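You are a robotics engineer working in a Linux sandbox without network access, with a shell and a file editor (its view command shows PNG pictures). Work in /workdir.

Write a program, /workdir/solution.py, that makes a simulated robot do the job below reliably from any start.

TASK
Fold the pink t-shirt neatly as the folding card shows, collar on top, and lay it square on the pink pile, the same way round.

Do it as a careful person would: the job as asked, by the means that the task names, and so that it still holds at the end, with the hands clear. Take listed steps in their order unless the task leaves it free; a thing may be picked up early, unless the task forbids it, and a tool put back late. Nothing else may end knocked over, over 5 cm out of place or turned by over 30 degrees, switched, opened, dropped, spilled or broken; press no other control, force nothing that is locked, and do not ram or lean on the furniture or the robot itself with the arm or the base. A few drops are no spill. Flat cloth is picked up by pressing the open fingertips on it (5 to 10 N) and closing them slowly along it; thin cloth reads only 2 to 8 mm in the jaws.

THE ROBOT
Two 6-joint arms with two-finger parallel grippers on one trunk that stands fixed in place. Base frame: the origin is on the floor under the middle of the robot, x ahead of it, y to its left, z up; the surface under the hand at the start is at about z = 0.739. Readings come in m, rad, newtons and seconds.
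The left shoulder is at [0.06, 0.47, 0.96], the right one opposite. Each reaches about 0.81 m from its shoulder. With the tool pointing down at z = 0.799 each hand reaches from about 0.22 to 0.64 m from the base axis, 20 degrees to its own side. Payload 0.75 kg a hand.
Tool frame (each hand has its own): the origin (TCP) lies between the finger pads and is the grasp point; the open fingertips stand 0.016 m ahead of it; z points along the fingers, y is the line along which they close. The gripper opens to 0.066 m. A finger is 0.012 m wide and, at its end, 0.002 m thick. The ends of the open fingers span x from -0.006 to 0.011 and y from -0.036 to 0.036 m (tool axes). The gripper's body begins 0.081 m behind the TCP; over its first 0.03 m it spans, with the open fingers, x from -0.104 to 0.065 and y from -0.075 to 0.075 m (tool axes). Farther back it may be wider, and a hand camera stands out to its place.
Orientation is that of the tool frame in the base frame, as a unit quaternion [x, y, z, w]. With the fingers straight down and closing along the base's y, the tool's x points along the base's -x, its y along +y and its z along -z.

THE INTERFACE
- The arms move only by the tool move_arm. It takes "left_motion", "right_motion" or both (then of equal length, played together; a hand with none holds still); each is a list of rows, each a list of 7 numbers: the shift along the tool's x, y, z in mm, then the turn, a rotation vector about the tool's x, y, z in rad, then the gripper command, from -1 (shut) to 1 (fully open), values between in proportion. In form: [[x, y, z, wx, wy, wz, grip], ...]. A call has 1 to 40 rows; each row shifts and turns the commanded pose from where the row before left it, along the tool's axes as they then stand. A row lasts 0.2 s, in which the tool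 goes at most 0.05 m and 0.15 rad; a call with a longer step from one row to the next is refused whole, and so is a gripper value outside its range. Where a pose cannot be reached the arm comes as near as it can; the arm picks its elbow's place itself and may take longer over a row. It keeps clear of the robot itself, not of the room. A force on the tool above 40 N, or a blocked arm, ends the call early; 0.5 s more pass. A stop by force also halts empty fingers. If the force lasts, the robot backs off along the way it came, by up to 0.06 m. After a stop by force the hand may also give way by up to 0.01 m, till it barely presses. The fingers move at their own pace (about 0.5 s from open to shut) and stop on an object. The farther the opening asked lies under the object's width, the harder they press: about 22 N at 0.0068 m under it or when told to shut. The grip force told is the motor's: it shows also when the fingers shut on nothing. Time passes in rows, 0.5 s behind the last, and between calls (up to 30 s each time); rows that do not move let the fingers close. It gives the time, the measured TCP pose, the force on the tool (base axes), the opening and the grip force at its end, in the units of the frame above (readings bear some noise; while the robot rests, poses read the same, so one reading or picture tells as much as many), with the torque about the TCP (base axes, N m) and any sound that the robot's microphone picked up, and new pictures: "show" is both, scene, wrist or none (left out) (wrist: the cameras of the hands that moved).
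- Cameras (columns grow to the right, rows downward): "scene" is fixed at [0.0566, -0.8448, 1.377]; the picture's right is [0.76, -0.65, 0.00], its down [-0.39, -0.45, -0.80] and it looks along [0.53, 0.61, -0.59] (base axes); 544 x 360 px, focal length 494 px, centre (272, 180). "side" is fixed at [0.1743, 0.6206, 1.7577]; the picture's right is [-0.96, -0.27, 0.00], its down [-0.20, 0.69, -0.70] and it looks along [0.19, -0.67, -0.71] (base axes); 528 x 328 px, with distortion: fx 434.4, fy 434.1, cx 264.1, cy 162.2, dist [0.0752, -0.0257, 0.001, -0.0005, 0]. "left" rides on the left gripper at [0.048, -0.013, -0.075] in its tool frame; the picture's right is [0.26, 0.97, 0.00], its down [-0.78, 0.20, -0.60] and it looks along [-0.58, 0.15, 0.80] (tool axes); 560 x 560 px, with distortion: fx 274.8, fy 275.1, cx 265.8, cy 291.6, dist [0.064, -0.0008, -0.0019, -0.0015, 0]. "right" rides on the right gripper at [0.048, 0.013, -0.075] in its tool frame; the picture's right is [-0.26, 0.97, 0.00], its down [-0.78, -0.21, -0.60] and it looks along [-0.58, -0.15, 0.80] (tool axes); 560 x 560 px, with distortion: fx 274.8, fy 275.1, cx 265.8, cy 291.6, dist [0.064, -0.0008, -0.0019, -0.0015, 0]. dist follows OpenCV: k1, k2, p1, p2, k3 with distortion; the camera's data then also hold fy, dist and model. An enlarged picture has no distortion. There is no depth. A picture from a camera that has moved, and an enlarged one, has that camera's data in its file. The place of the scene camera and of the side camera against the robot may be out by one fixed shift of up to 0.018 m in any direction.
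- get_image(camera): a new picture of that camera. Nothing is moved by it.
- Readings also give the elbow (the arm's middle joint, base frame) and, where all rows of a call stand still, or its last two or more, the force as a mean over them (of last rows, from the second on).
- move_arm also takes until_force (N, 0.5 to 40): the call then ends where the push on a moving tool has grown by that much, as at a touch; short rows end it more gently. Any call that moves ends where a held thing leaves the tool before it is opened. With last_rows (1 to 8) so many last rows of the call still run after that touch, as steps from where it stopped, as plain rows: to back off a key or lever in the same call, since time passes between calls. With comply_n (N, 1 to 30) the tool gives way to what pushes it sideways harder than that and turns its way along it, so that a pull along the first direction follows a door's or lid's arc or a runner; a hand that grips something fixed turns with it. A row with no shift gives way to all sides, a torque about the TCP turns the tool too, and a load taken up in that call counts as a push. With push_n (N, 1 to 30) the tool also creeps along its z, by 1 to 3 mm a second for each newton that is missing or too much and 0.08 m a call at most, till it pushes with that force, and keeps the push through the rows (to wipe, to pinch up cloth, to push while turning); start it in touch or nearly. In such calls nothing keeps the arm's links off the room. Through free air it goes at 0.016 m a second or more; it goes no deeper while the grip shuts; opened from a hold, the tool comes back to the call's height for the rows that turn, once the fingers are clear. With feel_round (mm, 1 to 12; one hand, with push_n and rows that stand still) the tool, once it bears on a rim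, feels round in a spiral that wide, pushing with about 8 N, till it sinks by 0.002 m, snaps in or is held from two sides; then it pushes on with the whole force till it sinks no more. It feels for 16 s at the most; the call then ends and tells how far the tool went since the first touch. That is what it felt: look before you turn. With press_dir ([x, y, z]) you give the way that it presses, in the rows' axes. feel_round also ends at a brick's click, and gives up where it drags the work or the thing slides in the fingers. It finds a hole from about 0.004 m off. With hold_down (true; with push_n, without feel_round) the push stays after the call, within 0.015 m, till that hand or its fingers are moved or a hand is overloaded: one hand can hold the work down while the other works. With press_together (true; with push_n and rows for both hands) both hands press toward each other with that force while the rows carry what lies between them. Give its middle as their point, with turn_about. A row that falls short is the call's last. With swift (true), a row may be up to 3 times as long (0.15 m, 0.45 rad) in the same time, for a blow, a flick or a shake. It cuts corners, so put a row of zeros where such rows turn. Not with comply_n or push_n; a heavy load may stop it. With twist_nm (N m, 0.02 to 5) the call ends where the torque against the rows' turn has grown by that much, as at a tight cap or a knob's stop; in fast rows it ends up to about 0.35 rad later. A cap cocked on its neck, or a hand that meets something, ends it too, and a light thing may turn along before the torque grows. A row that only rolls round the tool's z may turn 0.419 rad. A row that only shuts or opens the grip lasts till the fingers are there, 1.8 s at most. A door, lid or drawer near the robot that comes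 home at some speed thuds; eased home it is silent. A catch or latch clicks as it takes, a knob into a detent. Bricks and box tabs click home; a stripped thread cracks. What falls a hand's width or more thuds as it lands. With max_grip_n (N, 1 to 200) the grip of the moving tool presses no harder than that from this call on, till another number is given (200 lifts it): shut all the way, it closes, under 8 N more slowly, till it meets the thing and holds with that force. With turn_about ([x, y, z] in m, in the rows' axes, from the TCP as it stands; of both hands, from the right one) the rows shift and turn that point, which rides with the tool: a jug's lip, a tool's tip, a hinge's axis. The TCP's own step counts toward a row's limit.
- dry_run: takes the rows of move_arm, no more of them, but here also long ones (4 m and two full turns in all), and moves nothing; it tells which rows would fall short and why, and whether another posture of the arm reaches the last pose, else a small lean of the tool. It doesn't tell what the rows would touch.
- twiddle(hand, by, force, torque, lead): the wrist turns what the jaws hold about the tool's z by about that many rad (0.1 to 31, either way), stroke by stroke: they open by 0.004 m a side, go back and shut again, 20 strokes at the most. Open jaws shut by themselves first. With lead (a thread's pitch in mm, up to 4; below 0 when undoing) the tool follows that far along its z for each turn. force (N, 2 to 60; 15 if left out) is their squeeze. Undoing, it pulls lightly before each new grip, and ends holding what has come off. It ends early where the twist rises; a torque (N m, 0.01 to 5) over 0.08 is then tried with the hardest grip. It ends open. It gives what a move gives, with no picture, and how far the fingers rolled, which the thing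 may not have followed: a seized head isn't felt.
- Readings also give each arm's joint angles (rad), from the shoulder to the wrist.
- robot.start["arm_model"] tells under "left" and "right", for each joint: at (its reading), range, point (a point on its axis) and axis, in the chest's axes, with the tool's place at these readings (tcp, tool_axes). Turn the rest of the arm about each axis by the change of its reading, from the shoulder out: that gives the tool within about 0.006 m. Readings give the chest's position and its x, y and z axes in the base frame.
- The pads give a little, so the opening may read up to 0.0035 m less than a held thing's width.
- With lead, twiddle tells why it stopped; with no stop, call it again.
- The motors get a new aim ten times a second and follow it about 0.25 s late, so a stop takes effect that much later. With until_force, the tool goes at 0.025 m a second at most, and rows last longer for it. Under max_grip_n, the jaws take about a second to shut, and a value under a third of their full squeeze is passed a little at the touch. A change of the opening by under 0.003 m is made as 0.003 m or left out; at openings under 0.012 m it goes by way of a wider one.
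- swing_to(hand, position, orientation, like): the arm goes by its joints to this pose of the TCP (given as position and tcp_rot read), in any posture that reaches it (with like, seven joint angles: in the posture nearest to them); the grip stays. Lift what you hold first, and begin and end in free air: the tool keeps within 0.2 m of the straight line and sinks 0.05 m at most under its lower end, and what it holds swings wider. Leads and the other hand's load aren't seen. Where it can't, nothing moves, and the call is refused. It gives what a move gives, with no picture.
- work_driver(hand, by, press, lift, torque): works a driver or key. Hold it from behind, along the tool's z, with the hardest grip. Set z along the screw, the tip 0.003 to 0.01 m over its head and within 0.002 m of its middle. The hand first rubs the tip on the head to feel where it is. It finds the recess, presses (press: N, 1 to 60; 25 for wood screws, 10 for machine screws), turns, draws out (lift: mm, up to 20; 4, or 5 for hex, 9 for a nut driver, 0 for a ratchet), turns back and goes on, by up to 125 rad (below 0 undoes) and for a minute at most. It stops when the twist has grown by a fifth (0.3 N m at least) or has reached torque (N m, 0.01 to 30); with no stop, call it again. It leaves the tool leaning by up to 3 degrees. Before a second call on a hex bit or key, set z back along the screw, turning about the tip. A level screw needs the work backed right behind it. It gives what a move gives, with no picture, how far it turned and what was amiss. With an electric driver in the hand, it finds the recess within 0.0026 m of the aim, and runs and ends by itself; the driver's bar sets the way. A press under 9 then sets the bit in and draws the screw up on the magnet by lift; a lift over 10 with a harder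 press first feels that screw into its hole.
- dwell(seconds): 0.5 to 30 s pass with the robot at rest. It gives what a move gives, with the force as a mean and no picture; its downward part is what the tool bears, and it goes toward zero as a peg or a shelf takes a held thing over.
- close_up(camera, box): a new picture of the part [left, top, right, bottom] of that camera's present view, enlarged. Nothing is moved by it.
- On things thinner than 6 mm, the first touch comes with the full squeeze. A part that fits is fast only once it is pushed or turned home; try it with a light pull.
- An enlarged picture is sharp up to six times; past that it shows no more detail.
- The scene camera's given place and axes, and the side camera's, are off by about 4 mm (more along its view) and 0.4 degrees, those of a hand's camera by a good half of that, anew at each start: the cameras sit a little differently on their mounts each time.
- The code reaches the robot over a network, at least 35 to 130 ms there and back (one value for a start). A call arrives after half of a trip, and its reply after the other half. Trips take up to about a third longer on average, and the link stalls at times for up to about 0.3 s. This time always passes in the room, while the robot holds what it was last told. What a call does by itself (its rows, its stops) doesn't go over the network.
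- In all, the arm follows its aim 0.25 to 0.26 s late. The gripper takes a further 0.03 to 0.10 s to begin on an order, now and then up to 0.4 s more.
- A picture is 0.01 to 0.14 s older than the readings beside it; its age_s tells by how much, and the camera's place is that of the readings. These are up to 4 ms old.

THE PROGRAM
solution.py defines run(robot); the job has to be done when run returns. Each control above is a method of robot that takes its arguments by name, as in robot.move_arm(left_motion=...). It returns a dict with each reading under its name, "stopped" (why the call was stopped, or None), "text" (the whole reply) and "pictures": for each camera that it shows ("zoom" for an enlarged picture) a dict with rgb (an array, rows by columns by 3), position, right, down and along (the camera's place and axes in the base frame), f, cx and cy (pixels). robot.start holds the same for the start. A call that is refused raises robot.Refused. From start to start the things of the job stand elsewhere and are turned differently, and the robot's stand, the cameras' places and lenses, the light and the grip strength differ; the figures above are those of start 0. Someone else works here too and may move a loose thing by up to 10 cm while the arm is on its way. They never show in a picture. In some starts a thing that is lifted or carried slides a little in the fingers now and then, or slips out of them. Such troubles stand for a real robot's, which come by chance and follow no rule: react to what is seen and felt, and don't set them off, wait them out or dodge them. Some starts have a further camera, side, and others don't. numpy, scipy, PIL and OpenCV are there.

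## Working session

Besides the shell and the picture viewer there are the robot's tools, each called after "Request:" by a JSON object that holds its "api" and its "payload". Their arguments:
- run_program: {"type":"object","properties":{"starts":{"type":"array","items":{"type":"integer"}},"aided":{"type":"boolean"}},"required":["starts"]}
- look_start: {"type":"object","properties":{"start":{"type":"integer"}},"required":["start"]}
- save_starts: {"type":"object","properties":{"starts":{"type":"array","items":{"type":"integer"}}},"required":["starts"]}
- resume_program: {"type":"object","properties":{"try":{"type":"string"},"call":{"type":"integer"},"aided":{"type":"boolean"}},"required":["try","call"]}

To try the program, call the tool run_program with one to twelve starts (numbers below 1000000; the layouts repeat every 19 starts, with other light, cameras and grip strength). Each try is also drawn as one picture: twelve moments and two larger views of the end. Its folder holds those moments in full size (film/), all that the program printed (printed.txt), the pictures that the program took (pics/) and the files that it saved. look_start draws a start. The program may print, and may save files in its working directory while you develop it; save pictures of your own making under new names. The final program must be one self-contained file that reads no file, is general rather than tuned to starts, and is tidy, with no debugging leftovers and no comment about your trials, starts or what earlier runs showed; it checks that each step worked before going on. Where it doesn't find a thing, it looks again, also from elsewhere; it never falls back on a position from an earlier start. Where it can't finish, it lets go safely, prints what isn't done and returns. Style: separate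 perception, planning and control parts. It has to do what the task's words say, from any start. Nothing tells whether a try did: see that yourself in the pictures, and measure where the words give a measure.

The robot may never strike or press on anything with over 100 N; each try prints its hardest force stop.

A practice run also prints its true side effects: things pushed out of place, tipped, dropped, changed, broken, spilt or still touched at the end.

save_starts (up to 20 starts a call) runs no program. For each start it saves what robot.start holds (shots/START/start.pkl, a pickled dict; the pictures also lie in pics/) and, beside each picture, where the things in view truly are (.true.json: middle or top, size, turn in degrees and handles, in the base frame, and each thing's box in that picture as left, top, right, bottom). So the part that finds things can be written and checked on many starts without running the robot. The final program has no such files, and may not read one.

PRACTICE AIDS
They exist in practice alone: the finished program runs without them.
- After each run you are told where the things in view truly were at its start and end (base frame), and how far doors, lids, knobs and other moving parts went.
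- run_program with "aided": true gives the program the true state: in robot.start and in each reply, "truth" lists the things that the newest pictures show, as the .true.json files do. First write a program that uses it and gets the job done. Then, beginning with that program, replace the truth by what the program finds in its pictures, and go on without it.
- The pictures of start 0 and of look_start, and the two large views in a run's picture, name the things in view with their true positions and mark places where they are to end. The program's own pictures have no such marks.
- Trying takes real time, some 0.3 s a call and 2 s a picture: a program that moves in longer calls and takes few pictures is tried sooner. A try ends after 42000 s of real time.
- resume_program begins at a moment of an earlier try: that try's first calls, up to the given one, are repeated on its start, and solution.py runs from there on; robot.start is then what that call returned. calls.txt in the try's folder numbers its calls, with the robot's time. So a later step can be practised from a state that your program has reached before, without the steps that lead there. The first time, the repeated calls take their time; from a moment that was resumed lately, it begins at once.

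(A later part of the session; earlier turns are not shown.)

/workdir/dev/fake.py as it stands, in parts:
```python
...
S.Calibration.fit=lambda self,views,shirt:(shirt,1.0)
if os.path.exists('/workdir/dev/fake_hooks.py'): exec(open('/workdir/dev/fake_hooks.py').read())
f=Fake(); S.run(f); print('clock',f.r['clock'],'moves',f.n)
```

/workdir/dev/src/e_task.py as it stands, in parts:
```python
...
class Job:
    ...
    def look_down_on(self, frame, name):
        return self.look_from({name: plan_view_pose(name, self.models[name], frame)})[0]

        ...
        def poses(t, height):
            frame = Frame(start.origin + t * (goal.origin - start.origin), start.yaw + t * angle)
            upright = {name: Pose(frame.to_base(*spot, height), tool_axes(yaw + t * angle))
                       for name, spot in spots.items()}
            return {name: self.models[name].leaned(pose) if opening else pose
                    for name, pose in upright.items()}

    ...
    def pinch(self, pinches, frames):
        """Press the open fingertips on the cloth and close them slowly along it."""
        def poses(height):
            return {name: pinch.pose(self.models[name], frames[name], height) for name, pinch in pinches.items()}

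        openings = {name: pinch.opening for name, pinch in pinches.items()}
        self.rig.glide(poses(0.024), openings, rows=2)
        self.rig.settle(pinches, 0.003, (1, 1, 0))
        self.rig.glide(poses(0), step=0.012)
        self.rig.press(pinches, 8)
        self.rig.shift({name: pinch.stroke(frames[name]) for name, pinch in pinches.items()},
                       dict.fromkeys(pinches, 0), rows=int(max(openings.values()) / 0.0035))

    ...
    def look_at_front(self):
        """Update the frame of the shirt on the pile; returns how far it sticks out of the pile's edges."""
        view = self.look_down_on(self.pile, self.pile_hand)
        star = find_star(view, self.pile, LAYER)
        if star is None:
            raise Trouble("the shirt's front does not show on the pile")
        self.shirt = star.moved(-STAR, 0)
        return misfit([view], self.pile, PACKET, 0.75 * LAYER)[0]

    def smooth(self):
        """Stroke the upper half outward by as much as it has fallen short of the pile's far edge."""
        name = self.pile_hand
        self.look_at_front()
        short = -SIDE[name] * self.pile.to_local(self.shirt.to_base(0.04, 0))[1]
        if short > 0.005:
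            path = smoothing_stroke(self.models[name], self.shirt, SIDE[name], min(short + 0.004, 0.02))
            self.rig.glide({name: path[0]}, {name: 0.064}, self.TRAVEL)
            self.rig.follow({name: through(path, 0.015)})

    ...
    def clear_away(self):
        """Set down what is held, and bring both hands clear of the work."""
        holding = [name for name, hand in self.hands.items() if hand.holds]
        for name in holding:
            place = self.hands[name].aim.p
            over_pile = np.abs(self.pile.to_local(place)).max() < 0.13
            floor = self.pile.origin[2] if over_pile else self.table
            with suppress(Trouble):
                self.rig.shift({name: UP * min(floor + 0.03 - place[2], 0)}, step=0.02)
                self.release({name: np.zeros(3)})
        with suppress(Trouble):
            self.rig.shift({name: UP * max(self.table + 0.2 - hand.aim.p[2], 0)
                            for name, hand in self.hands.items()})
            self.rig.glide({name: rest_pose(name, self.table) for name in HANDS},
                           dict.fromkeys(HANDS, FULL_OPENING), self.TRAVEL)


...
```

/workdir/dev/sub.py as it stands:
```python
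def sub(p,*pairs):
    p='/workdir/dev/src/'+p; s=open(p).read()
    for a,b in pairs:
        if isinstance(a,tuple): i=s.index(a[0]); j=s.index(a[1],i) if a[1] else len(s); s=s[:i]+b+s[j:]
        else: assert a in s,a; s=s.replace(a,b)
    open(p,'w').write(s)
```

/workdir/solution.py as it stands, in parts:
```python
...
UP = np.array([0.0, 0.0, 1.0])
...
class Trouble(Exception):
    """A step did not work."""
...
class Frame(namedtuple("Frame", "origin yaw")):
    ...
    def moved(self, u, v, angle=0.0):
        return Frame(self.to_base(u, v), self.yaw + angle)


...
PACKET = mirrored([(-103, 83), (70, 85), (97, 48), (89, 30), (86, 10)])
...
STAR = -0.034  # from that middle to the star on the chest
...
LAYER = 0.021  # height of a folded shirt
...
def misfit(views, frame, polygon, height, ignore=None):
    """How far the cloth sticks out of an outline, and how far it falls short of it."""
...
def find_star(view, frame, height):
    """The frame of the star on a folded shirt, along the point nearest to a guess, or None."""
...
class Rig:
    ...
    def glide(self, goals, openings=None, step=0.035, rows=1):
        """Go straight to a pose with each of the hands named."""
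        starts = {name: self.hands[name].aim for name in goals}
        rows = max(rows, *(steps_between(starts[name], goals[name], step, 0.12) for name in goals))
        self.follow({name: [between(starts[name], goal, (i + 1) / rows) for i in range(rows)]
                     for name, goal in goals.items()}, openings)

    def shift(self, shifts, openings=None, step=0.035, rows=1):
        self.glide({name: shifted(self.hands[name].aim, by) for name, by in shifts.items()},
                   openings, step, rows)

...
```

View /tmp/m.png

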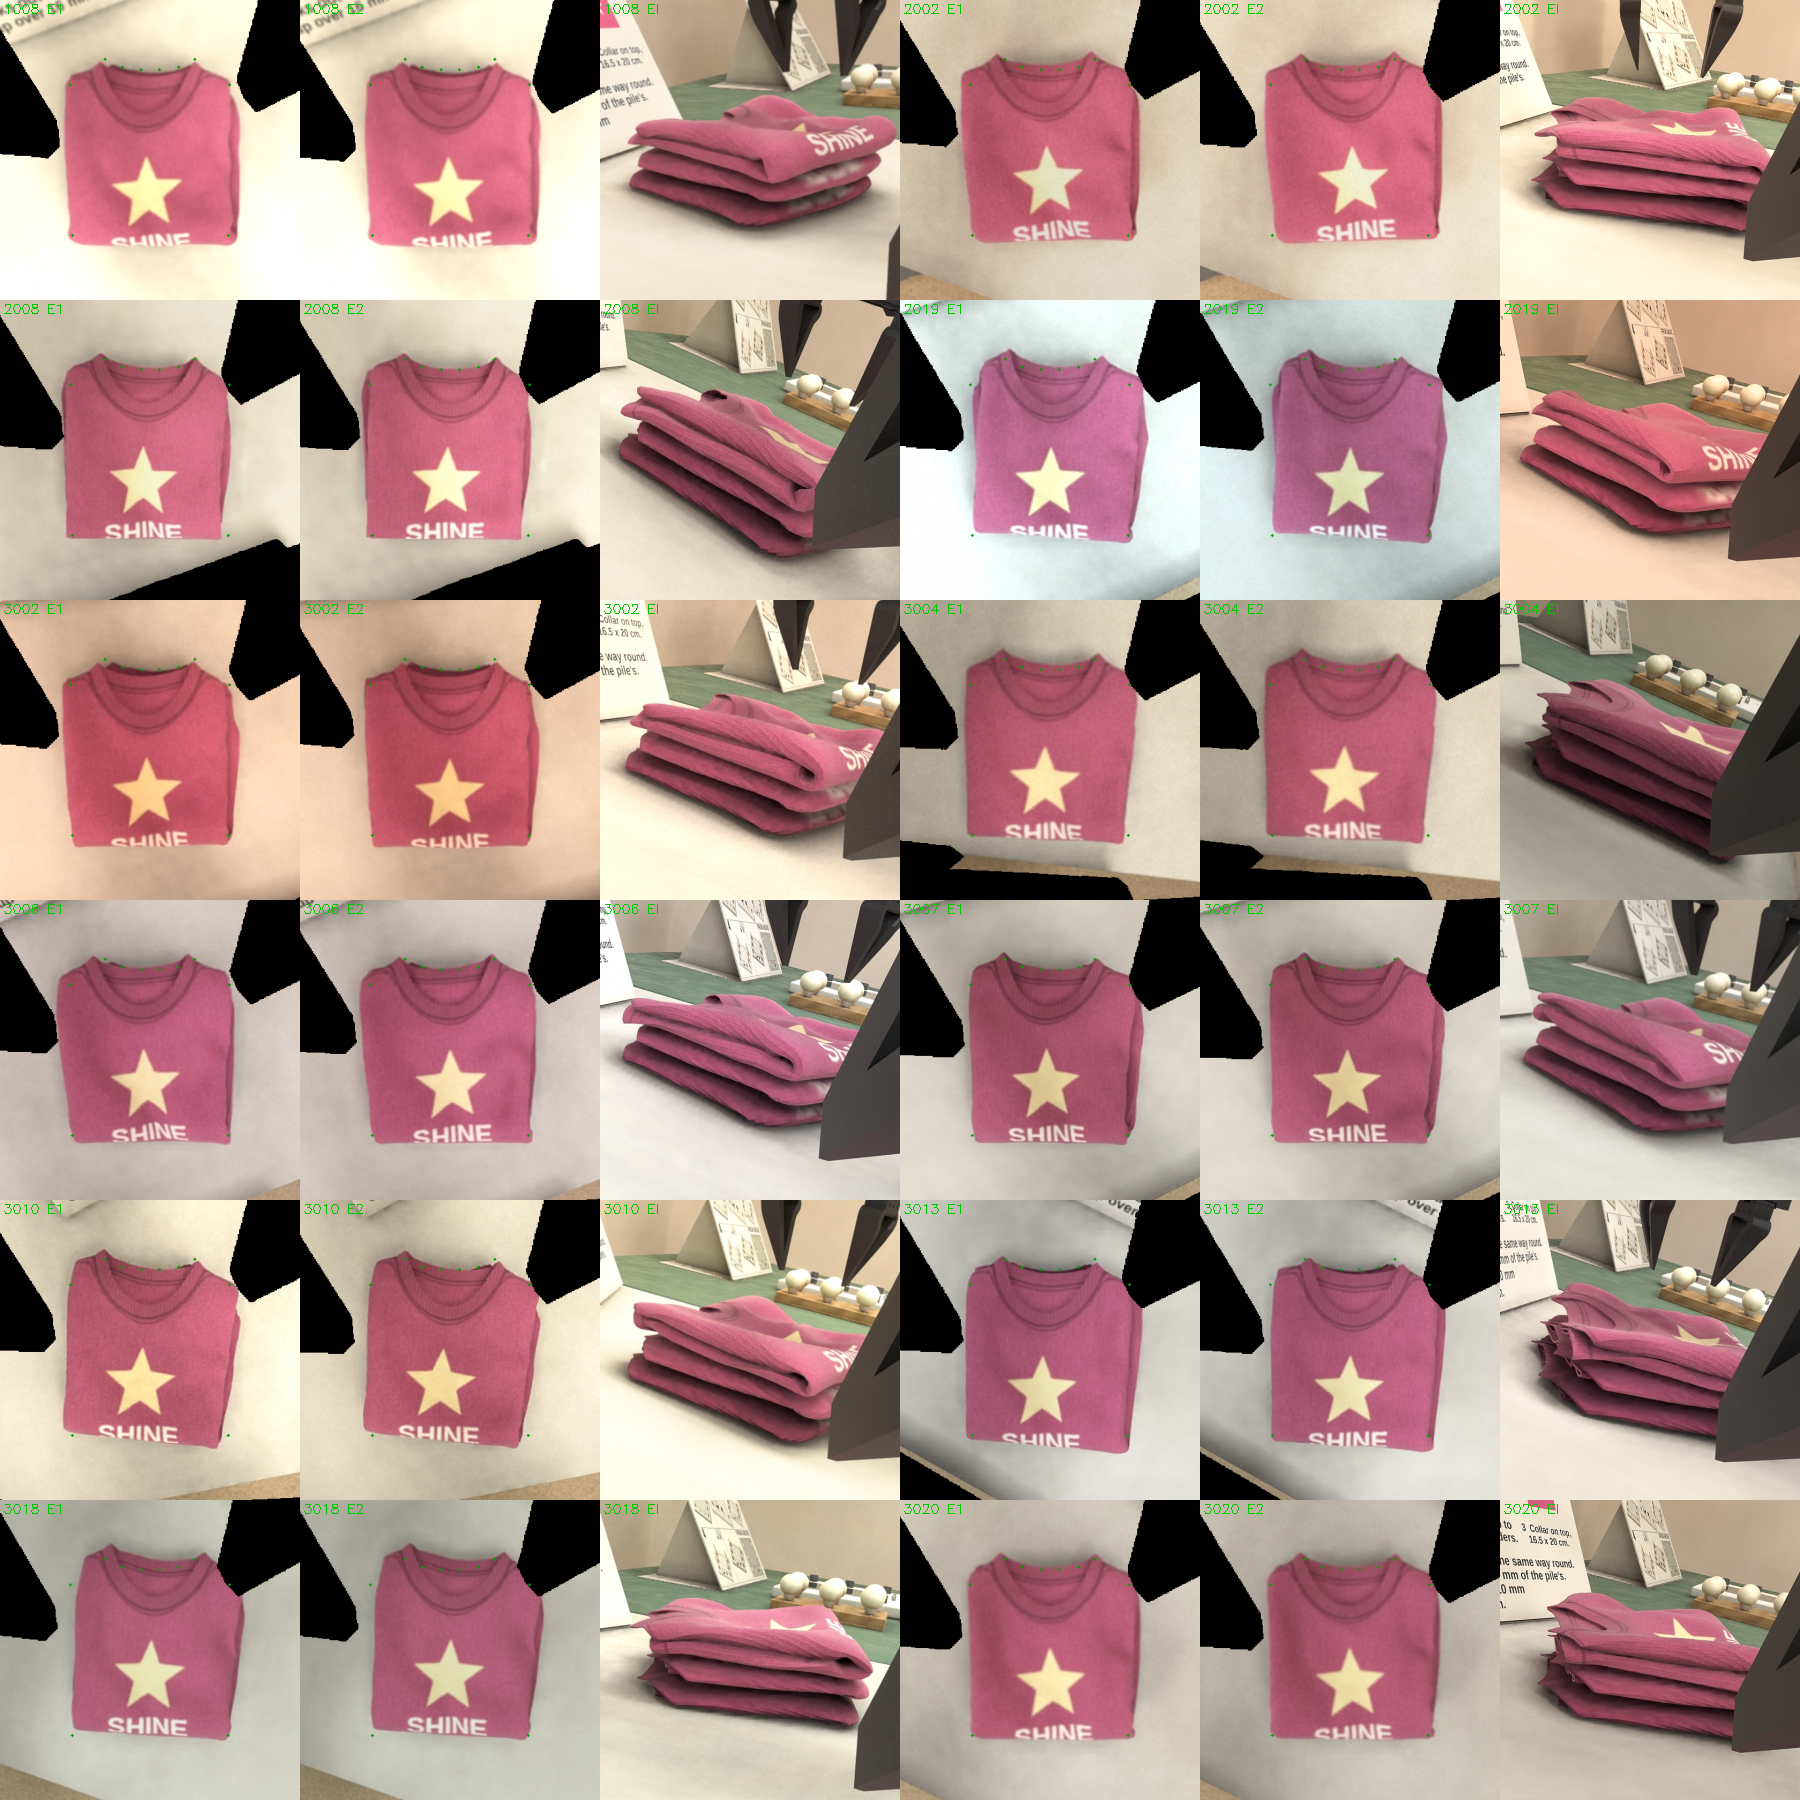

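```bash
cd /workdir && cat > dev/pforce.py <<'EOF'
import sys,glob,re,pickle,numpy as np
def load(run):
    L=[]; f=open(run+'/log.pkl','rb')
    try:
        while 1: L.append(pickle.load(f))
    except EOFError: return L
for p in sys.argv[1].split(','):
  for run in sorted(glob.glob(f'/workdir/runs/{p}*')):
    L=load(run); out=[]
    for i,(n,kw,r) in enumerate(L):
        for h in ('left','right'):
            m=kw.get(h+'_motion')
            if n=='move_arm' and m and 5<len(m)<16 and m[-1][6]==-1 and m[0][6]>-0.7 and max(np.linalg.norm(x[:3]) for x in m[2:])<6:
                fs=[]; j=i-1
                while L[j][0]=='move_arm':
                    mm=L[j][1].get(h+'_motion')
                    if mm:
                        fs.insert(0,round(L[j][2][h+'_contact_force'][2]))
                        if len(mm)>1: break
                    j-=1
                out.append(f"{h[0]}{fs[0]:>2}/{fs[-1]:<2}({len(fs)-1})>{np.linalg.norm(r[h+'_contact_force']):<2.0f}")
    print(run[-14:].rjust(14),' '.join(out))
EOF
python3 dev/pforce.py 025,027,034
```

```text
/025_start1000 l10/10(0)>12 r 7/7 (0)>11 l 6/8 (1)>11 r 8/8 (0)>13 l10/10(0)>9  r10/10(0)>11 r 8/8 (0)>14
/025_start1002 l 6/7 (1)>10 r 4/8 (2)>13 l 8/8 (0)>13 r 6/6 (0)>11 l 3/9 (1)>12 r 9/9 (0)>8  r 4/9 (2)>14
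/025_start1003 l 6/7 (2)>12 r 2/7 (2)>12 l 6/8 (2)>14 r 8/8 (0)>12 l 8/8 (0)>10 r 2/8 (1)>10 r 2/8 (1)>13
/025_start1005 l10/10(0)>12 r 2/7 (1)>14 l 4/9 (1)>15 r 2/9 (2)>14 l12/12(0)>9  r 6/6 (0)>8  r 5/8 (1)>13
/025_start1007 l13/13(0)>12 r 6/7 (1)>12 l12/12(0)>40 r 7/7 (0)>15 l 6/7 (1)>32 l 6/7 (2)>36 l 4/8 (3)>15 r 4/7 (3)>14
/025_start1008 l10/10(0)>12 r 3/10(2)>13 l 7/7 (0)>12 r 2/7 (2)>11 l 6/9 (1)>12 r 2/9 (2)>9 
/025_start1009 l 6/8 (1)>14 r 6/9 (1)>15 l10/10(0)>17 r11/11(0)>13 l 9/9 (0)>10 r16/16(0)>12 r 5/7 (1)>14
/025_start1012 l 8/8 (1)>12 r 4/9 (2)>12 l 2/6 (2)>14 r 4/7 (1)>12 l 2/7 (2)>9  r 3/7 (1)>9  r 7/7 (0)>13
/025_start1015 l14/14(0)>12 r 9/9 (0)>13 l11/11(0)>7  r10/10(0)>14 l22/22(0)>15 r 9/9 (0)>9  r12/12(0)>9 
/025_start1016 l10/10(0)>12 r 4/7 (1)>13 l 7/7 (0)>12 r 8/8 (0)>12 l15/15(0)>10 r 9/9 (0)>10 r 7/7 (0)>13
/025_start1017 l11/11(0)>11 r 1/7 (1)>12 l11/11(0)>12 l 3/8 (2)>12 r 5/7 (2)>12 l10/10(0)>10 r 3/9 (2)>8  r 4/7 (1)>12
/025_start1018 l11/11(0)>13 r 6/8 (1)>15 l 2/7 (2)>13 r 4/7 (2)>12 l16/16(0)>10 r 2/11(3)>12 r 3/7 (3)>11
/027_start1007 l10/10(0)>12 r 4/7 (1)>13 l10/10(0)>15 r 4/7 (1)>15 l14/14(0)>11 r 8/8 (0)>10 r 9/9 (0)>12
/027_start1008 l12/12(0)>11 r 6/8 (1)>12 l 6/9 (1)>13 r 3/7 (1)>12 l12/12(0)>10 r 3/7 (2)>11
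ns/027_start17 l10/10(0)>13 r 3/9 (3)>8  l 8/8 (0)>15 r 6/7 (2)>13 l11/11(0)>11 r 9/9 (0)>8  r 6/8 (1)>13
ns/027_start20 l10/10(0)>12 r 7/7 (0)>12 l 5/8 (2)>13 r 2/9 (2)>11 l 8/8 (0)>8  r 2/7 (1)>10
/027_start2002 l 4/7 (2)>15 r 5/8 (1)>12 l 4/7 (1)>7  r10/10(0)>14 l 3/9 (1)>9  r12/12(0)>9  r 4/7 (2)>13
/027_start2003 l11/11(0)>13 r 7/7 (0)>13 l 4/8 (1)>16 r 6/6 (0)>11 l14/14(0)>9  r10/10(0)>9  r 8/8 (0)>13
/027_start2005 l13/13(0)>12 r 6/8 (1)>11 l 4/9 (1)>10 r 7/6 (1)>12 l 7/7 (0)>8  r 8/8 (0)>8  r 5/7 (1)>10
/027_start2006 l10/10(0)>11 r 4/7 (1)>6  l 6/9 (1)>14 r 6/8 (1)>12 l18/18(0)>13 r 3/8 (1)>10 r 4/7 (2)>7 
/027_start2007 l 9/9 (0)>11 r 9/9 (0)>5  l 5/8 (1)>13 r 8/8 (0)>13 l15/15(0)>3  r 9/9 (0)>2  r 8/8 (0)>15
/027_start2008 l 1/7 (2)>12 r 8/8 (0)>13 l 2/9 (3)>13 l 6/7 (1)>14 r10/10(0)>12 l 7/7 (0)>9  r21/21(0)>14 r 9/9 (0)>11
/027_start2015 l 6/7 (1)>12 r 6/10(1)>12 l10/10(0)>12 l 3/9 (2)>12 r 5/8 (2)>11 l 7/7 (0)>10 r10/10(0)>9 
/027_start2019 l 9/9 (0)>12 r 2/9 (2)>11 l 4/7 (3)>13 r 2/7 (2)>12 l16/16(0)>9  r 2/10(2)>11 r 8/8 (0)>14
/034_start1008 l11/11(0)>12 r 5/8 (2)>13 l 3/7 (1)>12 r 3/8 (2)>11 l10/10(0)>10 r 3/10(2)>9 
/034_start2002 l 3/10(2)>15 r 4/8 (2)>14 l 5/8 (1)>11 r 7/8 (1)>13 l 2/9 (1)>9  r11/11(0)>11 r 4/7 (2)>13
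/034_start2008 l 4/7 (2)>11 r11/11(0)>12 l 8/8 (0)>14 r10/10(0)>12 l 4/8 (1)>10 r20/20(0)>11 r 5/7 (1)>12
/034_start2019 l11/11(0)>12 r 2/8 (3)>12 l14/14(0)>11 l 5/8 (1)>13 r 2/8 (2)>12 l18/18(0)>3  r 2/8 (2)>7  l15/15(0)>11 r 2/9 (2)>12 r 3/7 (1)>13
/034_start3002 l10/10(0)>8  r 2/6 (2)>11 l 4/7 (1)>10 r 3/7 (3)>13 r 2/8 (3)>13 l11/11(0)>10 r 2/8 (4)>11 r 4/8 (2)>10
/034_start3004 l 6/7 (1)>14 r 9/9 (0)>11 l 4/11(2)>16 r13/13(0)>12 l 3/6 (1)>9  r14/14(0)>11 r 4/7 (2)>18
/034_start3006 l11/11(0)>11 r 3/7 (1)>15 l 5/8 (1)>8  r 7/7 (0)>13 l15/15(0)>11 r 8/8 (0)>9  r 3/8 (2)>13
/034_start3007 l10/10(0)>13 r 7/7 (0)>11 l 3/7 (1)>11 r10/10(0)>12 l11/11(0)>8  r 7/7 (0)>8  r 8/8 (0)>13
/034_start3010 l 9/9 (0)>12 r 2/8 (1)>13 l 4/8 (1)>5  r 5/7 (1)>12 l10/10(0)>8  r 2/7 (2)>9  r 6/6 (1)>12
/034_start3013 l 8/8 (0)>11 r10/10(0)>10 l 3/8 (2)>13 r 8/8 (0)>12 l 8/8 (0)>9  r11/11(0)>11 r10/10(0)>11
/034_start3018 l 4/7 (1)>12 r 8/8 (0)>16 l 4/10(1)>16 r 8/8 (0)>13 l10/10(0)>9  r 4/9 (1)>12 r 4/8 (2)>15
/034_start3020 l 4/8 (2)>7  r 4/8 (1)>12 l 9/9 (0)>13 r 6/8 (1)>12 l10/10(0)>9  r10/10(0)>10 r 7/7 (0)>13
```

```bash
cd /workdir && sed -n 108,175p runs/034_start2019/dev.txt | cut -c1-220; python3 - <<'EOF'
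import pickle,numpy as np
f=open('/workdir/runs/034_start2019/log.pkl','rb'); L=[pickle.load(f) for _ in range(112)]
for i in (104,105,107,108):
    print(i,L[i][2]['left_joint angles'],L[i][2]['right_joint angles'],L[i][2]['left_wrist_torque']); 
print(L[108][2]['text']); print(np.round(L[108][1]['left_motion'],3))
EOF
```

```text
[92] move 8s t=118.6 | l [299   4 747] e[-0.9  1.5  0. ] F[0 1 7] o0.0 | r [524  -2 746] e[-0.1 -1.3 -0.2] F[-4 -6  4] o0.0 
[93] move 15s t=119.4 | r [525  -2 746] e[ 0.2 -1.   1.6] F[-8 -9  7] o0.0 
[94] move 33s t=121.0 | l [369  -2 746] e[-1.3 -2.2 -0.3] F[-8  9  4] o0.0 | r [592   7 747] e[-2.8  6.7  2.9] F[6 7 6] o0.0 
[95] move 19s t=122.2 | l [369  -1 797] e[ -1.3  -0.5 -10. ] F[ 0  0 -4] o0.0 | r [592   0 793] e[ -3.5  -0.1 -11.5] F[ 1  2 -4] o0.0 
[96] move 3s t=125.8 | l [ 459  161 1006] e[-1.1  1.1 -5.3] F[ 0 -1 -4] o65.9 | r [ 458 -158 1008] e[-2.1  1.8 -4. ] F[7 6 1] o65.9 
[97] get_ 1s t=None left
[98] get_ 1s t=None right
H1 n 98 (290,0,0.0) (288,-6,2.3) 0.64 [0. 6.] ([[9, -39], [11, 30], [310, -37], [282, 58], [385, 7]], 22) -85:85 -81:86 -78:84 -70:85 -67:85 u4:322 u7:379 u0:380
[99] move 2s t=130.2 | l [362 127 898] e[-0.7  0.3 -3.4] F[1 1 2] o65.9 | r [ 371 -133  901] e[-2.4 -0.1 -0.4] F[2 1 2] o65.9 
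[100] move 2s t=133.0 | l [314 107 839] e[ 0.5  1.8 -2.3] F[2 0 2] o65.9 | r [ 321 -115  842] e[-1.1  0.3  0.8] F[2 0 1] o65.9 
[101] move 1s t=133.9 | l [293  59 786] e[ 1.4  1.4 -2.6] F[-3  5  2] o65.9 | r [297 -69 792] e[0.3 0.2 2.4] F[1 0 2] o65.9 
[102] get_ 1s t=None left
[103] get_ 1s t=None right
[104] move 1s t=135.1 | l [294  62 766] e[ 0.5  1.5 -2.3] F[ 0 -1  1] o31.3 | r [299 -72 769] e[-1.9  0.9  1.4] F[1 2 3] o31.1 
[105] move 14s t=136.2 | l [295  62 748] e[0.7 1.3 4.3] F[-5  9 18] o32.1 | r [299 -72 745] e[-2.1  0.6  1.4] F[-1  0  2] o31.1 
[106] move 13s t=137.0 | r [299 -71 744] e[-2.1  1.2  2. ] F[0 1 2] o31.1 
[107] move 13s t=137.8 | r [299 -71 743] e[-1.9  1.3  4.5] F[-1 -3  8] o31.3 
[108] move 24s t=138.9 | l [292  61 748] e[-13.7   4.2   6.1] F[ 1 -2  1] o16.6 | r [302 -68 743] e[-10.7  -0.4   6.4] F[ 4  6 -1] o19.9  STOP stopped in row 3 (left hand): the force on the tool passed its limit at 45 N 
TROUBLE take the arm was stopped (stopped in row 3 (left hand): the force on the tool passed its limit at 45 N (the readings are from after the stop); the commanded pose is now the measured one)
PUTBACK
[109] move 26s t=140.2 | l [290  61 753] e[-1.6  2.8 -3. ] F[ 0  0 -4] o3.6 | r [294 -74 754] e[-3.1 -4.8 -2.4] F[ 5  5 -5] o4.2 
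[110] clos 2s t=None scene
release (288,-6,2.3) ([[-5, -44], [-1, 34], [293, -34], [266, 64], [369, 11]], 27)
[111] move 26s t=141.8 | l [283  65 756] e[-1.7  4.9 -3.4] F[ 4 -5 -3] o22.1 | r [287 -78 756] e[-2.4 -5.2 -3.4] F[ 4  6 -4] o21.6 
[112] move 20s t=143.3 | l [261  70 817] e[-1.   2.8 -2.1] F[ 0  0 -4] o22.1 | r [265 -85 815] e[-2.6 -3.8 -4.3] F[ 0 -1 -4] o21.6 
[113] move 3s t=148.9 | l [ 459  161 1008] e[-1.  -0.7 -3.3] F[-6  4 -3] o64.0 | r [ 456 -159 1009] e[-4.3 -0.4 -3.1] F[-6 -4 -3] o65.5 
[114] get_ 1s t=None left
[115] get_ 1s t=None right
Hx1 n 115 (288,-6,2.3) (273,-11,3.8) 0.63 [0. 6.] ([[7, -40], [10, 34], [307, -38], [284, 61], [384, 5]], 22) -85:84 -81:85 -77:85 -70:86 -67:85 u5:318 u8:380 u2:382
slide (273,-11,3.8) (290,0,0.0)
[116] move 2s t=153.0 | l [332  -4 800] e[-1.4  2.8 -2. ] F[-5  9  1] o0.0 | r [571   4 790] e[ -6.2  -5.1 -11.3] F[-3 -2  1] o0.0 
[117] move 11s t=154.4 | l [330  -4 746] e[-2.7  2.8 -0.1] F[0 2 6] o0.0 | r [575   8 747] e[-2.1 -1.7  0.7] F[2 2 6] o0.0 
[118] move 21s t=155.3 | l [347  -1 747] e[-3.1 -1.4 -0. ] F[-6  8  4] o0.0 | r [585   9 747] e[-10.2   9.5   0.6] F[5 6 6] o0.0 
[119] move 20s t=156.5 | l [345   3 798] e[-4.6  2.6 -8.4] F[ 1  0 -3] o0.0 | r [588  -1 789] e[ -6.9  -1.1 -17.6] F[ 0  0 -4] o0.0 
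[120] move 2s t=160.5 | l [ 459  162 1004] e[-1.   1.7 -8.1] F[ 1 -1 -3] o65.9 | r [ 457 -160 1005] e[-3.2  0.4 -7. ] F[8 6 1] o65.9 
[121] get_ 1s t=None left
[122] get_ 1s t=None right
Hx2 n 122 (290,0,0.0) (285,-8,3.2) 0.58 [0. 8.] ([[8, -38], [10, 31], [308, -39], [283, 61], [384, 6]], 22) -84:82 -80:86 -77:85 -70:86 -67:85 u6:314 u8:380 u2:380
[123] move 2s t=164.8 | l [354 129 897] e[-3.2  2.6 -4.8] F[ 3 -1  1] o65.9 | r [ 369 -136  899] e[-2.6 -2.4 -2.2] F[1 0 3] o65.9 
[124] move 2s t=167.5 | l [306 106 839] e[-2.7  2.6 -2.3] F[1 0 2] o65.9 | r [ 318 -120  840] e[-2.6 -4.1 -1.6] F[1 1 2] o65.9 
[125] move 1s t=168.5 | l [285  58 788] e[-1.7  2.  -0.6] F[-4  5  1] o65.9 | r [289 -76 787] e[-5.7 -5.1 -2.2] F[0 0 2] o65.9 
[126] get_ 1s t=None left
[127] get_ 1s t=None right
[128] move 1s t=169.6 | l [291  59 767] e[-2.2  1.1 -0.9] F[-4  4  2] o31.1 | r [296 -74 767] e[-4.9 -2.9 -0.7] F[-4 -4  2] o31.1 
[129] move 1s t=170.4 | r [299 -71 767] e[-1.7  0.4 -1.3] F[-4 -4  2] o31.1 
[130] move 9s t=171.6 | l [291  58 748] e[-1.8  0.6  4.4] F[-6 11 15] o31.9 | r [300 -70 745] e[-1.4  1.   0.8] F[0 2 2] o31.1 
[131] move 15s t=172.3 | r [300 -70 743] e[-1.   1.1  1.9] F[0 1 5] o31.1 
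[132] move 16s t=173.1 | r [300 -70 743] e[-0.8  1.2  3.3] F[-1 -1  9] o31.3 
[133] move 45s t=175.3 | l [303  49 748] e[-2.3 -5.5  6.7] F[-4  5  9] o4.2 | r [310 -62 743] e[-2.2  4.3  5.8] F[-6 -5 10] o4.2 
took {'left': ([6.0, 1.0], 0.0042), 'right': ([7.0, -1.0], 0.0042)}
[134] move 41s t=177.5 | l [281  56 906] e[-0.1  3.4 -5.5] F[ 1  1 -4] o4.2 | r [287 -71 908] e[-0.6 -2.7 -3.6] F[ 0  0 -4] o3.8 
[135] move 27s t=179.0 | l [388  61 888] e[-3.5  2.  -3.2] F[-5  6  0] o4.2 | r [393 -64 887] e[-5.  -1.5 -4.4] F[-7 -5 -1] o3.8 
[136] get_ 2s t=None left
[137] get_ 2s t=None right
[138] move 45s t=181.6 | l [542  64 755] e[-6.  -1.2 -4. ] F[-11   7   4] o4.4 | r [547 -63 757] e[-6.1  0.4 -1.9] F[-4 -1  2] o3.8 
[139] clos 2s t=None scene
release (179,-14,2.2) ([[377, -41], [386, 39], [327, -47], [300, 55], [398, 0]], 38)
[140] move 25s t=183.2 | l [552  66 757] e[-5.3  0.  -9.5] F[-4  2 -2] o25.4 | r [554 -65 759] e[-7.6 -1.2 -8.1] F[ 0  1 -1] o24.6 
[141] move 25s t=184.9 | l [581  67 830] e[ -4.7  -0.  -12.9] F[14 -9 -2] o25.4 | r [582 -64 827] e[ -8.4  -1.4 -15.7] F[ 3  2 -4] o24.6 
[142] move 2s t=187.8 | l [421 162 943] e[ 1.3  2.  -8.7] F[ 7 -5  1] o25.4 | r [ 419 -161  947] e[-1.5 -1.2 -5. ] F[7 6 1] o24.6 
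[143] move 3s t=192.4 | l [ 459  159 1007] e[-0.8  0.7 -4.5] F[-8  4 -2] o65.9 | r [ 455 -162 1008] e[-4.8  0.5 -3.6] F[-8 -4 -2] o65.9 
[144] get_ 1s t=None left
[145] get_ 1s t=None right
Hxx1 n 145 (479,-2,2.2) (489,-5,4.0) 0.68 [4. 4.] ([[388, -45], [383, 38], [314, -44], [289, 59], [386, 1]], 34) -80:80 -76:82 -82:81 u203:387 u200:383 u201:381
== P
[146] move 2s t=196.4 | l [ 331  203 1008] e[ 0.9  2.5 -3.3] F[ 5 -4  1] o65.9 
[147] move 3s t=200.7 | r [ 434 -411 1017] e[-2.5  0.4 -1.6] F[-7  0 -1] o65.9 
[148] get_ 1s t=None right
104 [0.986, 0.538, 0.0, 1.84, 0.229, 0.513, 2.058] [0.967, 0.504, 0.0, 1.873, 0.284, 0.496, 1.88] [0.1, 0.06, 0.01]
105 [0.984, 0.579, 0.0, 1.84, 0.257, 0.473, 2.028] [0.967, 0.562, 0.0, 1.874, 0.316, 0.443, 1.843] [0.3, 0.4, -0.12]
107 [0.984, 0.579, 0.0, 1.84, 0.257, 0.473, 2.028] [0.965, 0.569, 0.0, 1.874, 0.326, 0.435, 1.833] [0.33, 0.4, -0.13]
108 [0.993, 0.581, 0.0, 1.838, 0.241, 0.476, 2.04] [0.965, 0.578, 0.0, 1.859, 0.326, 0.435, 1.822] [-0.06, -0.13, 0.02]
clock: 138.9
left_position: [0.295, 0.0698, 0.7608]
left_tcp_rot: [-0.579, 0.803, -0.125, -0.061]
left_contact_force: [1.1, -2.2, 0.9]
left_wrist_torque: [-0.06, -0.13, 0.02]
left_opening: 0.0166
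left_grasp_force: 0.3
left_joint angles: [0.993, 0.581, 0.0, 1.838, 0.241, 0.476, 2.04]
left_elbow: [0.1769, 0.29, 1.178]
right_position: [0.3024, -0.0726, 0.7605]
right_tcp_rot: [0.531, 0.832, 0.146, -0.063]
right_contact_force: [3.7, 5.6, -0.6]
right_wrist_torque: [0.07, -0.06, 0.05]
right_opening: 0.0199
right_grasp_force: 0.4
right_joint angles: [0.965, 0.578, 0.0, 1.859, 0.326, 0.435, 1.822]
right_elbow: [0.1821, -0.294, 1.1791]
left joints allow a turn about the tool's z of: [5.061, -1.047]
right joints allow a turn about the tool's z of: [1.222, -4.887]
chest position: [-0.0002, 0.0001, 0.96]
chest axes: [[1.0, 0.0, 0.0001], [0.0, 1.0, 0.0], [-0.0001, 0.0, 1.0]]
stops so far: 1, the hardest at 45 N
stopped in row 3 (left hand): the force on the tool passed its limit at 45 N (the readings are from after the stop); the commanded pose is now the measured one
[[ 3.609e+00 -5.589e+00 -1.117e+00  8.000e-03  7.000e-03  1.000e-03
  -1.670e-01]
 [ 9.320e-01 -2.590e+00  1.200e-02  2.000e-03  2.000e-03  0.000e+00
  -2.860e-01]
 [-2.260e-01 -1.280e+00  4.960e-01 -1.000e-03 -0.000e+00  0.000e+00
  -4.050e-01]
 [-1.460e-01 -1.445e+00  4.940e-01 -0.000e+00 -0.000e+00  0.000e+00
  -5.240e-01]
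 [-1.190e-01 -1.502e+00  4.940e-01 -0.000e+00  0.000e+00  0.000e+00
  -6.430e-01]
 [-1.190e-01 -1.502e+00  4.930e-01 -0.000e+00  0.000e+00  0.000e+00
  -7.620e-01]
 [-1.190e-01 -1.502e+00  4.930e-01 -0.000e+00  0.000e+00  0.000e+00
  -8.810e-01]
 [-1.190e-01 -1.502e+00  4.930e-01 -0.000e+00  0.000e+00  0.000e+00
  -1.000e+00]]
```

```bash
cd /workdir && for f in $(ls -v runs/034_*/dev.txt runs/027_*/dev.txt); do echo $f $(grep -E '^(R|L|H|P)x*[0-9] n' $f | sed -E 's/^([A-Za-z0-9]+) .*\]\], ([0-9]+)\).*/\1:\2/' | tr '\n' ' '); done; grep STOP runs/027_start2007/dev.txt | cut -c1-400; python3 - <<'EOF'
import pickle,numpy as np
f=open('/workdir/runs/034_start3020/log.pkl','rb'); L=[]
try:
    while 1: L.append(pickle.load(f))
except EOFError: pass
for t in L[0][2]['truth']: print(t)
for n,kw,r in L[::-1]:
    if r.get('truth'):
        for t in r['truth']: print(t)
        break
EOF
```

```text
runs/027_start17/dev.txt R1:8 Rx1:20 L1:20 Lx1:27 Hx1:33 P1:33
runs/027_start20/dev.txt R1:7 Rx1:20 L1:20 Lx1:23 H1:22 Hx1:37 P1:37
runs/027_start1007/dev.txt Rx1:34 L1:34 Lx1:30 H1:29 Hx1:36 P1:38
runs/027_start1008/dev.txt R1:6 Rx1:24 L1:21 Lx1:22 H1:21 Hx1:33 P1:34
runs/027_start2002/dev.txt R1:7 Rx1:29 L1:26 Lx1:39 H1:34 Hx1:35 P1:35
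runs/027_start2003/dev.txt Rx1:23 L1:21 Lx1:25 H1:23 Hx1:32 P1:31
runs/027_start2005/dev.txt R1:6 Rx1:24 L1:24 Lx1:23 H1:23 Hx1:35 P1:36
runs/027_start2006/dev.txt Rx1:20 L1:20 Lx1:23 H1:23 Hx1:43 P1:43
runs/027_start2007/dev.txt R1:8 Rx1:22 L1:20 Lx1:25 H1:22 Hx1:33 P1:34
runs/027_start2008/dev.txt R1:9 Rx1:28 L1:23 Lx1:28 H1:22 Hx1:37 P1:35
runs/027_start2015/dev.txt R1:7 Rx1:29 L1:29 Lx1:28 H1:25 Hx1:30 P1:30
runs/027_start2019/dev.txt R1:8 Rx1:19 L1:20 Lx1:29 H1:24 Hx1:35 P1:35
runs/034_start1008/dev.txt R1:6 Rx1:22 L1:18 Lx1:28 H1:24 Hx1:33 P1:33
runs/034_start2002/dev.txt R1:7 Rx1:24 L1:23 Lx1:25 H1:24 Hx1:34 P1:32
runs/034_start2008/dev.txt R1:11 Rx1:26 L1:27 Lx1:24 H1:22 Hx1:34 P1:34
runs/034_start2019/dev.txt R1:8 Rx1:20 L1:20 Lx1:23 H1:22 Hx1:22 Hx2:22 Hxx1:34 P1:33
runs/034_start3002/dev.txt Rx1:20 L1:20 Lx1:32 H1:26 Hx1:37 P1:34
runs/034_start3004/dev.txt R1:7 Rx1:24 L1:25 Lx1:30 H1:26 Hx1:39 P1:36
runs/034_start3006/dev.txt R1:7 Rx1:25 L1:25 Lx1:24 H1:23 Hx1:34 P1:32
runs/034_start3007/dev.txt R1:9 Rx1:24 L1:24 Lx1:25 H1:24 Hx1:36 P1:35
runs/034_start3010/dev.txt Rx1:19 L1:19 Lx1:23 H1:23 Hx1:29 P1:31
runs/034_start3013/dev.txt Rx1:22 L1:22 Lx1:33 H1:28 Hx1:32 P1:32
runs/034_start3018/dev.txt R1:7 Rx1:23 L1:22 Lx1:29 H1:23 Hx1:32 P1:33
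runs/034_start3020/dev.txt R1:8 Rx1:19 L1:19 Lx1:25 H1:22 Hx1:37 P1:38
[96] move 24s t=129.1 | l [298  57 745] e[-6.5 -1.1  4.2] F[-2  1  2] o14.4 | r [307 -66 746] e[-5.5  0.2  5. ] F[2 1 1] o14.3  STOP stopped in row 4 (left hand): the held thing left the tool; the commanded pose is now the measured one []
{'name': 'pink t-shirt', 'centre': [0.42, -0.037, 0.738], 'corners': [[0.193, 0.077, 0.738], [0.243, -0.22, 0.737], [0.558, -0.247, 0.738], [0.481, 0.207, 0.738]], 'top_z': 0.744, 'own_corners': [[0.243, -0.22, 0.737], [0.193, 0.077, 0.738], [0.481, 0.207, 0.738], [0.558, -0.247, 0.738]], 'lies_open': 1.0, 'neck': [0.597, -0.007, 0.737]}
{'name': 'folded pink t-shirt', 'centre': [0.416, -0.388, 0.766], 'size': [0.18, 0.199, 0.02], 'yaw': -61.0, 'tilt': 0, 'foot_top_z': [0.756, 0.776]}
{'name': 'folded pink t-shirt', 'centre': [0.417, -0.379, 0.745], 'size': [0.18, 0.199, 0.02], 'yaw': -63.0, 'tilt': 0, 'foot_top_z': [0.733, 0.758]}
{'name': 'pink t-shirt', 'centre': [0.411, -0.395, 0.789], 'corners': [[0.304, -0.364, 0.798], [0.38, -0.507, 0.783], [0.526, -0.424, 0.801], [0.455, -0.275, 0.78]], 'top_z': 0.813, 'own_corners': [[0.481, -0.307, 0.787], [0.508, -0.388, 0.787], [0.413, -0.343, 0.786], [0.438, -0.425, 0.796]], 'lies_open': 0.28, 'neck': [0.494, -0.344, 0.784]}
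{'name': 'folded pink t-shirt', 'centre': [0.416, -0.388, 0.766], 'size': [0.18, 0.199, 0.02], 'yaw': -61.0, 'tilt': 0, 'foot_top_z': [0.756, 0.776]}
{'name': 'folded pink t-shirt', 'centre': [0.417, -0.379, 0.745], 'size': [0.18, 0.199, 0.02], 'yaw': -63.0, 'tilt': 0, 'foot_top_z': [0.733, 0.758]}
```

View /workdir/runs/034_start3020/film.png

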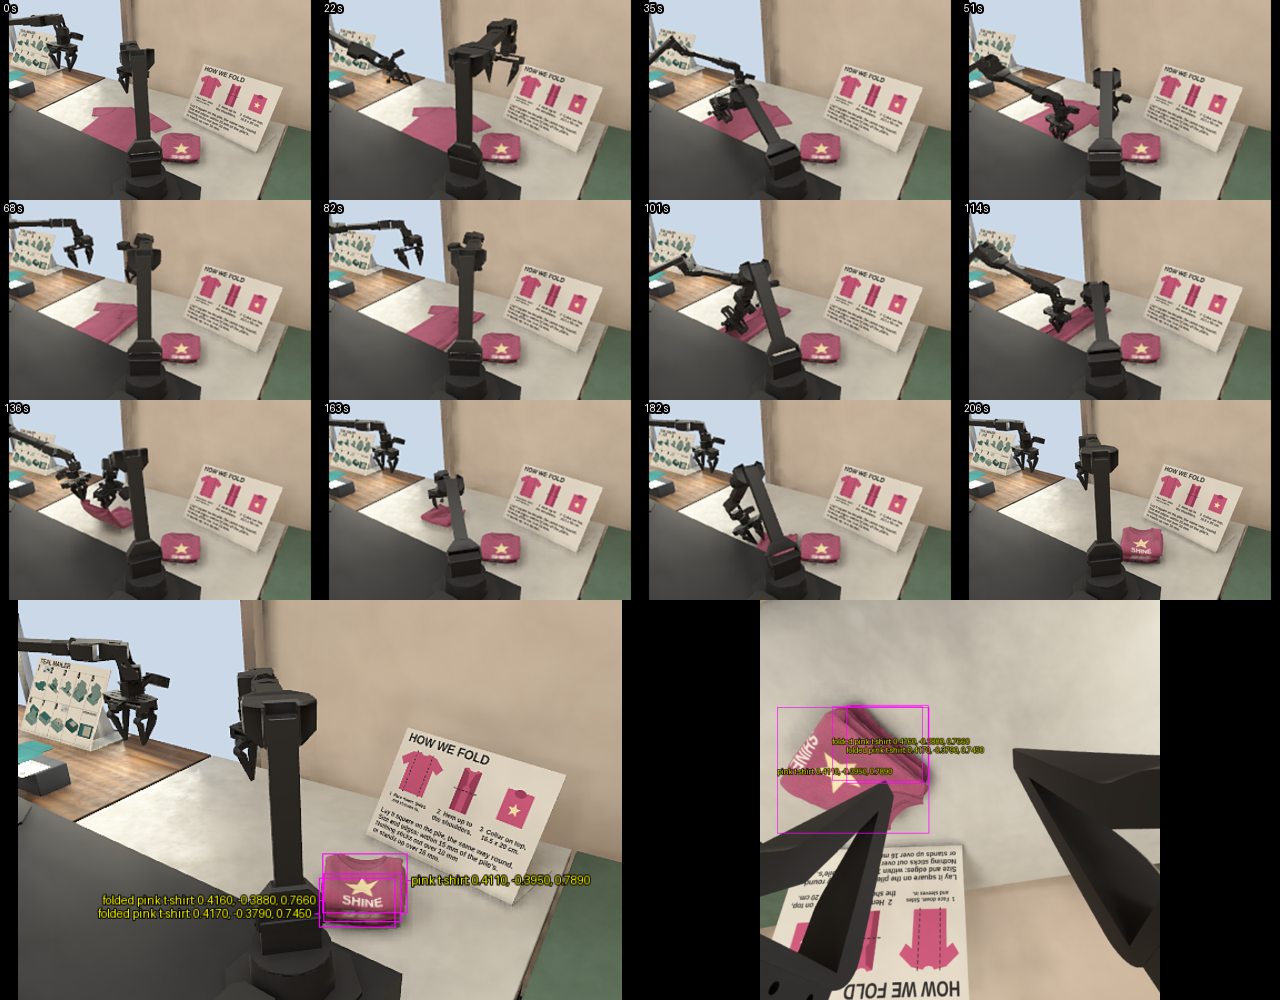

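```bash
cd /workdir && cat > /tmp/ed.py <<'EOF'
import sys,glob; sys.path.insert(0,'/workdir/dev')
from sub import sub
sub('e_task.py',
("self.rig.glide(poses(0), step=0.012)","self.rig.glide(poses(0.003), step=0.012)"),
(("        view = self.look_down_on(self.pile, self.pile_hand)\n        star","    def smooth"),'''        for nearer in (0.0, 0.04):
            view = self.look_down_on(self.pile.moved(-nearer, 0), self.pile_hand)
            star = find_star(view, self.pile, LAYER)
            if star:
                self.shirt = star.moved(-STAR, 0)
                return misfit([view], self.pile, PACKET, 0.75 * LAYER)[0]
        raise Trouble("the shirt's front does not show on the pile")

'''),
("        with suppress(Trouble):\n            self.rig.shift({name: UP * max","        with suppress(Trouble, self.rig.robot.Refused):\n            self.rig.shift({name: UP * max"),
("            with suppress(Trouble):","            with suppress(Trouble, self.rig.robot.Refused):"))
fs=sorted(glob.glob('/workdir/dev/src/*.py'))
for f in fs:
    s=open(f).read().strip('\n'); open(f,'w').write(s+('\n' if f==fs[-1] else '\n\n\n'))
EOF
python3 /tmp/ed.py && dev/build.sh dev/hooks.py && python3 dev/fake.py 3 | grep -v "^call [67] " | tail -3; dev/build.sh; python3 -m pyflakes solution.py; python3 -m pycodestyle --max-line-length=120 solution.py; awk 'length>116' solution.py; python3 - <<'EOF'
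import ast,re
s=open('/workdir/solution.py').read(); t=ast.parse(s)
names=[n.name for n in ast.walk(t) if isinstance(n,(ast.FunctionDef,ast.ClassDef))]+[n.id for n in ast.walk(t) if isinstance(n,ast.Name) and isinstance(n.ctx,ast.Store)]
print([n for n in set(names) if len(re.findall(r'\b'+n+r'\b',s))<2])
for f in ast.walk(t):
    if isinstance(f,ast.FunctionDef):
        st={n.id for n in ast.walk(f) if isinstance(n,ast.Name) and isinstance(n.ctx,ast.Store)}|{a.arg for a in f.args.args}; ld={n.id for n in ast.walk(f) if isinstance(n,ast.Name) and isinstance(n.ctx,ast.Load)}
        if st-ld-{'_','self'}: print(f.name,st-ld-{'_','self'})
EOF
```

```text
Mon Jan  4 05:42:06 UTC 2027
Done: the shirt is folded and lies square on the pile.
clock 199.6 moves 104
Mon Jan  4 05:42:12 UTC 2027
[]
python3.13: No module named pyflakes
python3.13: No module named pycodestyle
```

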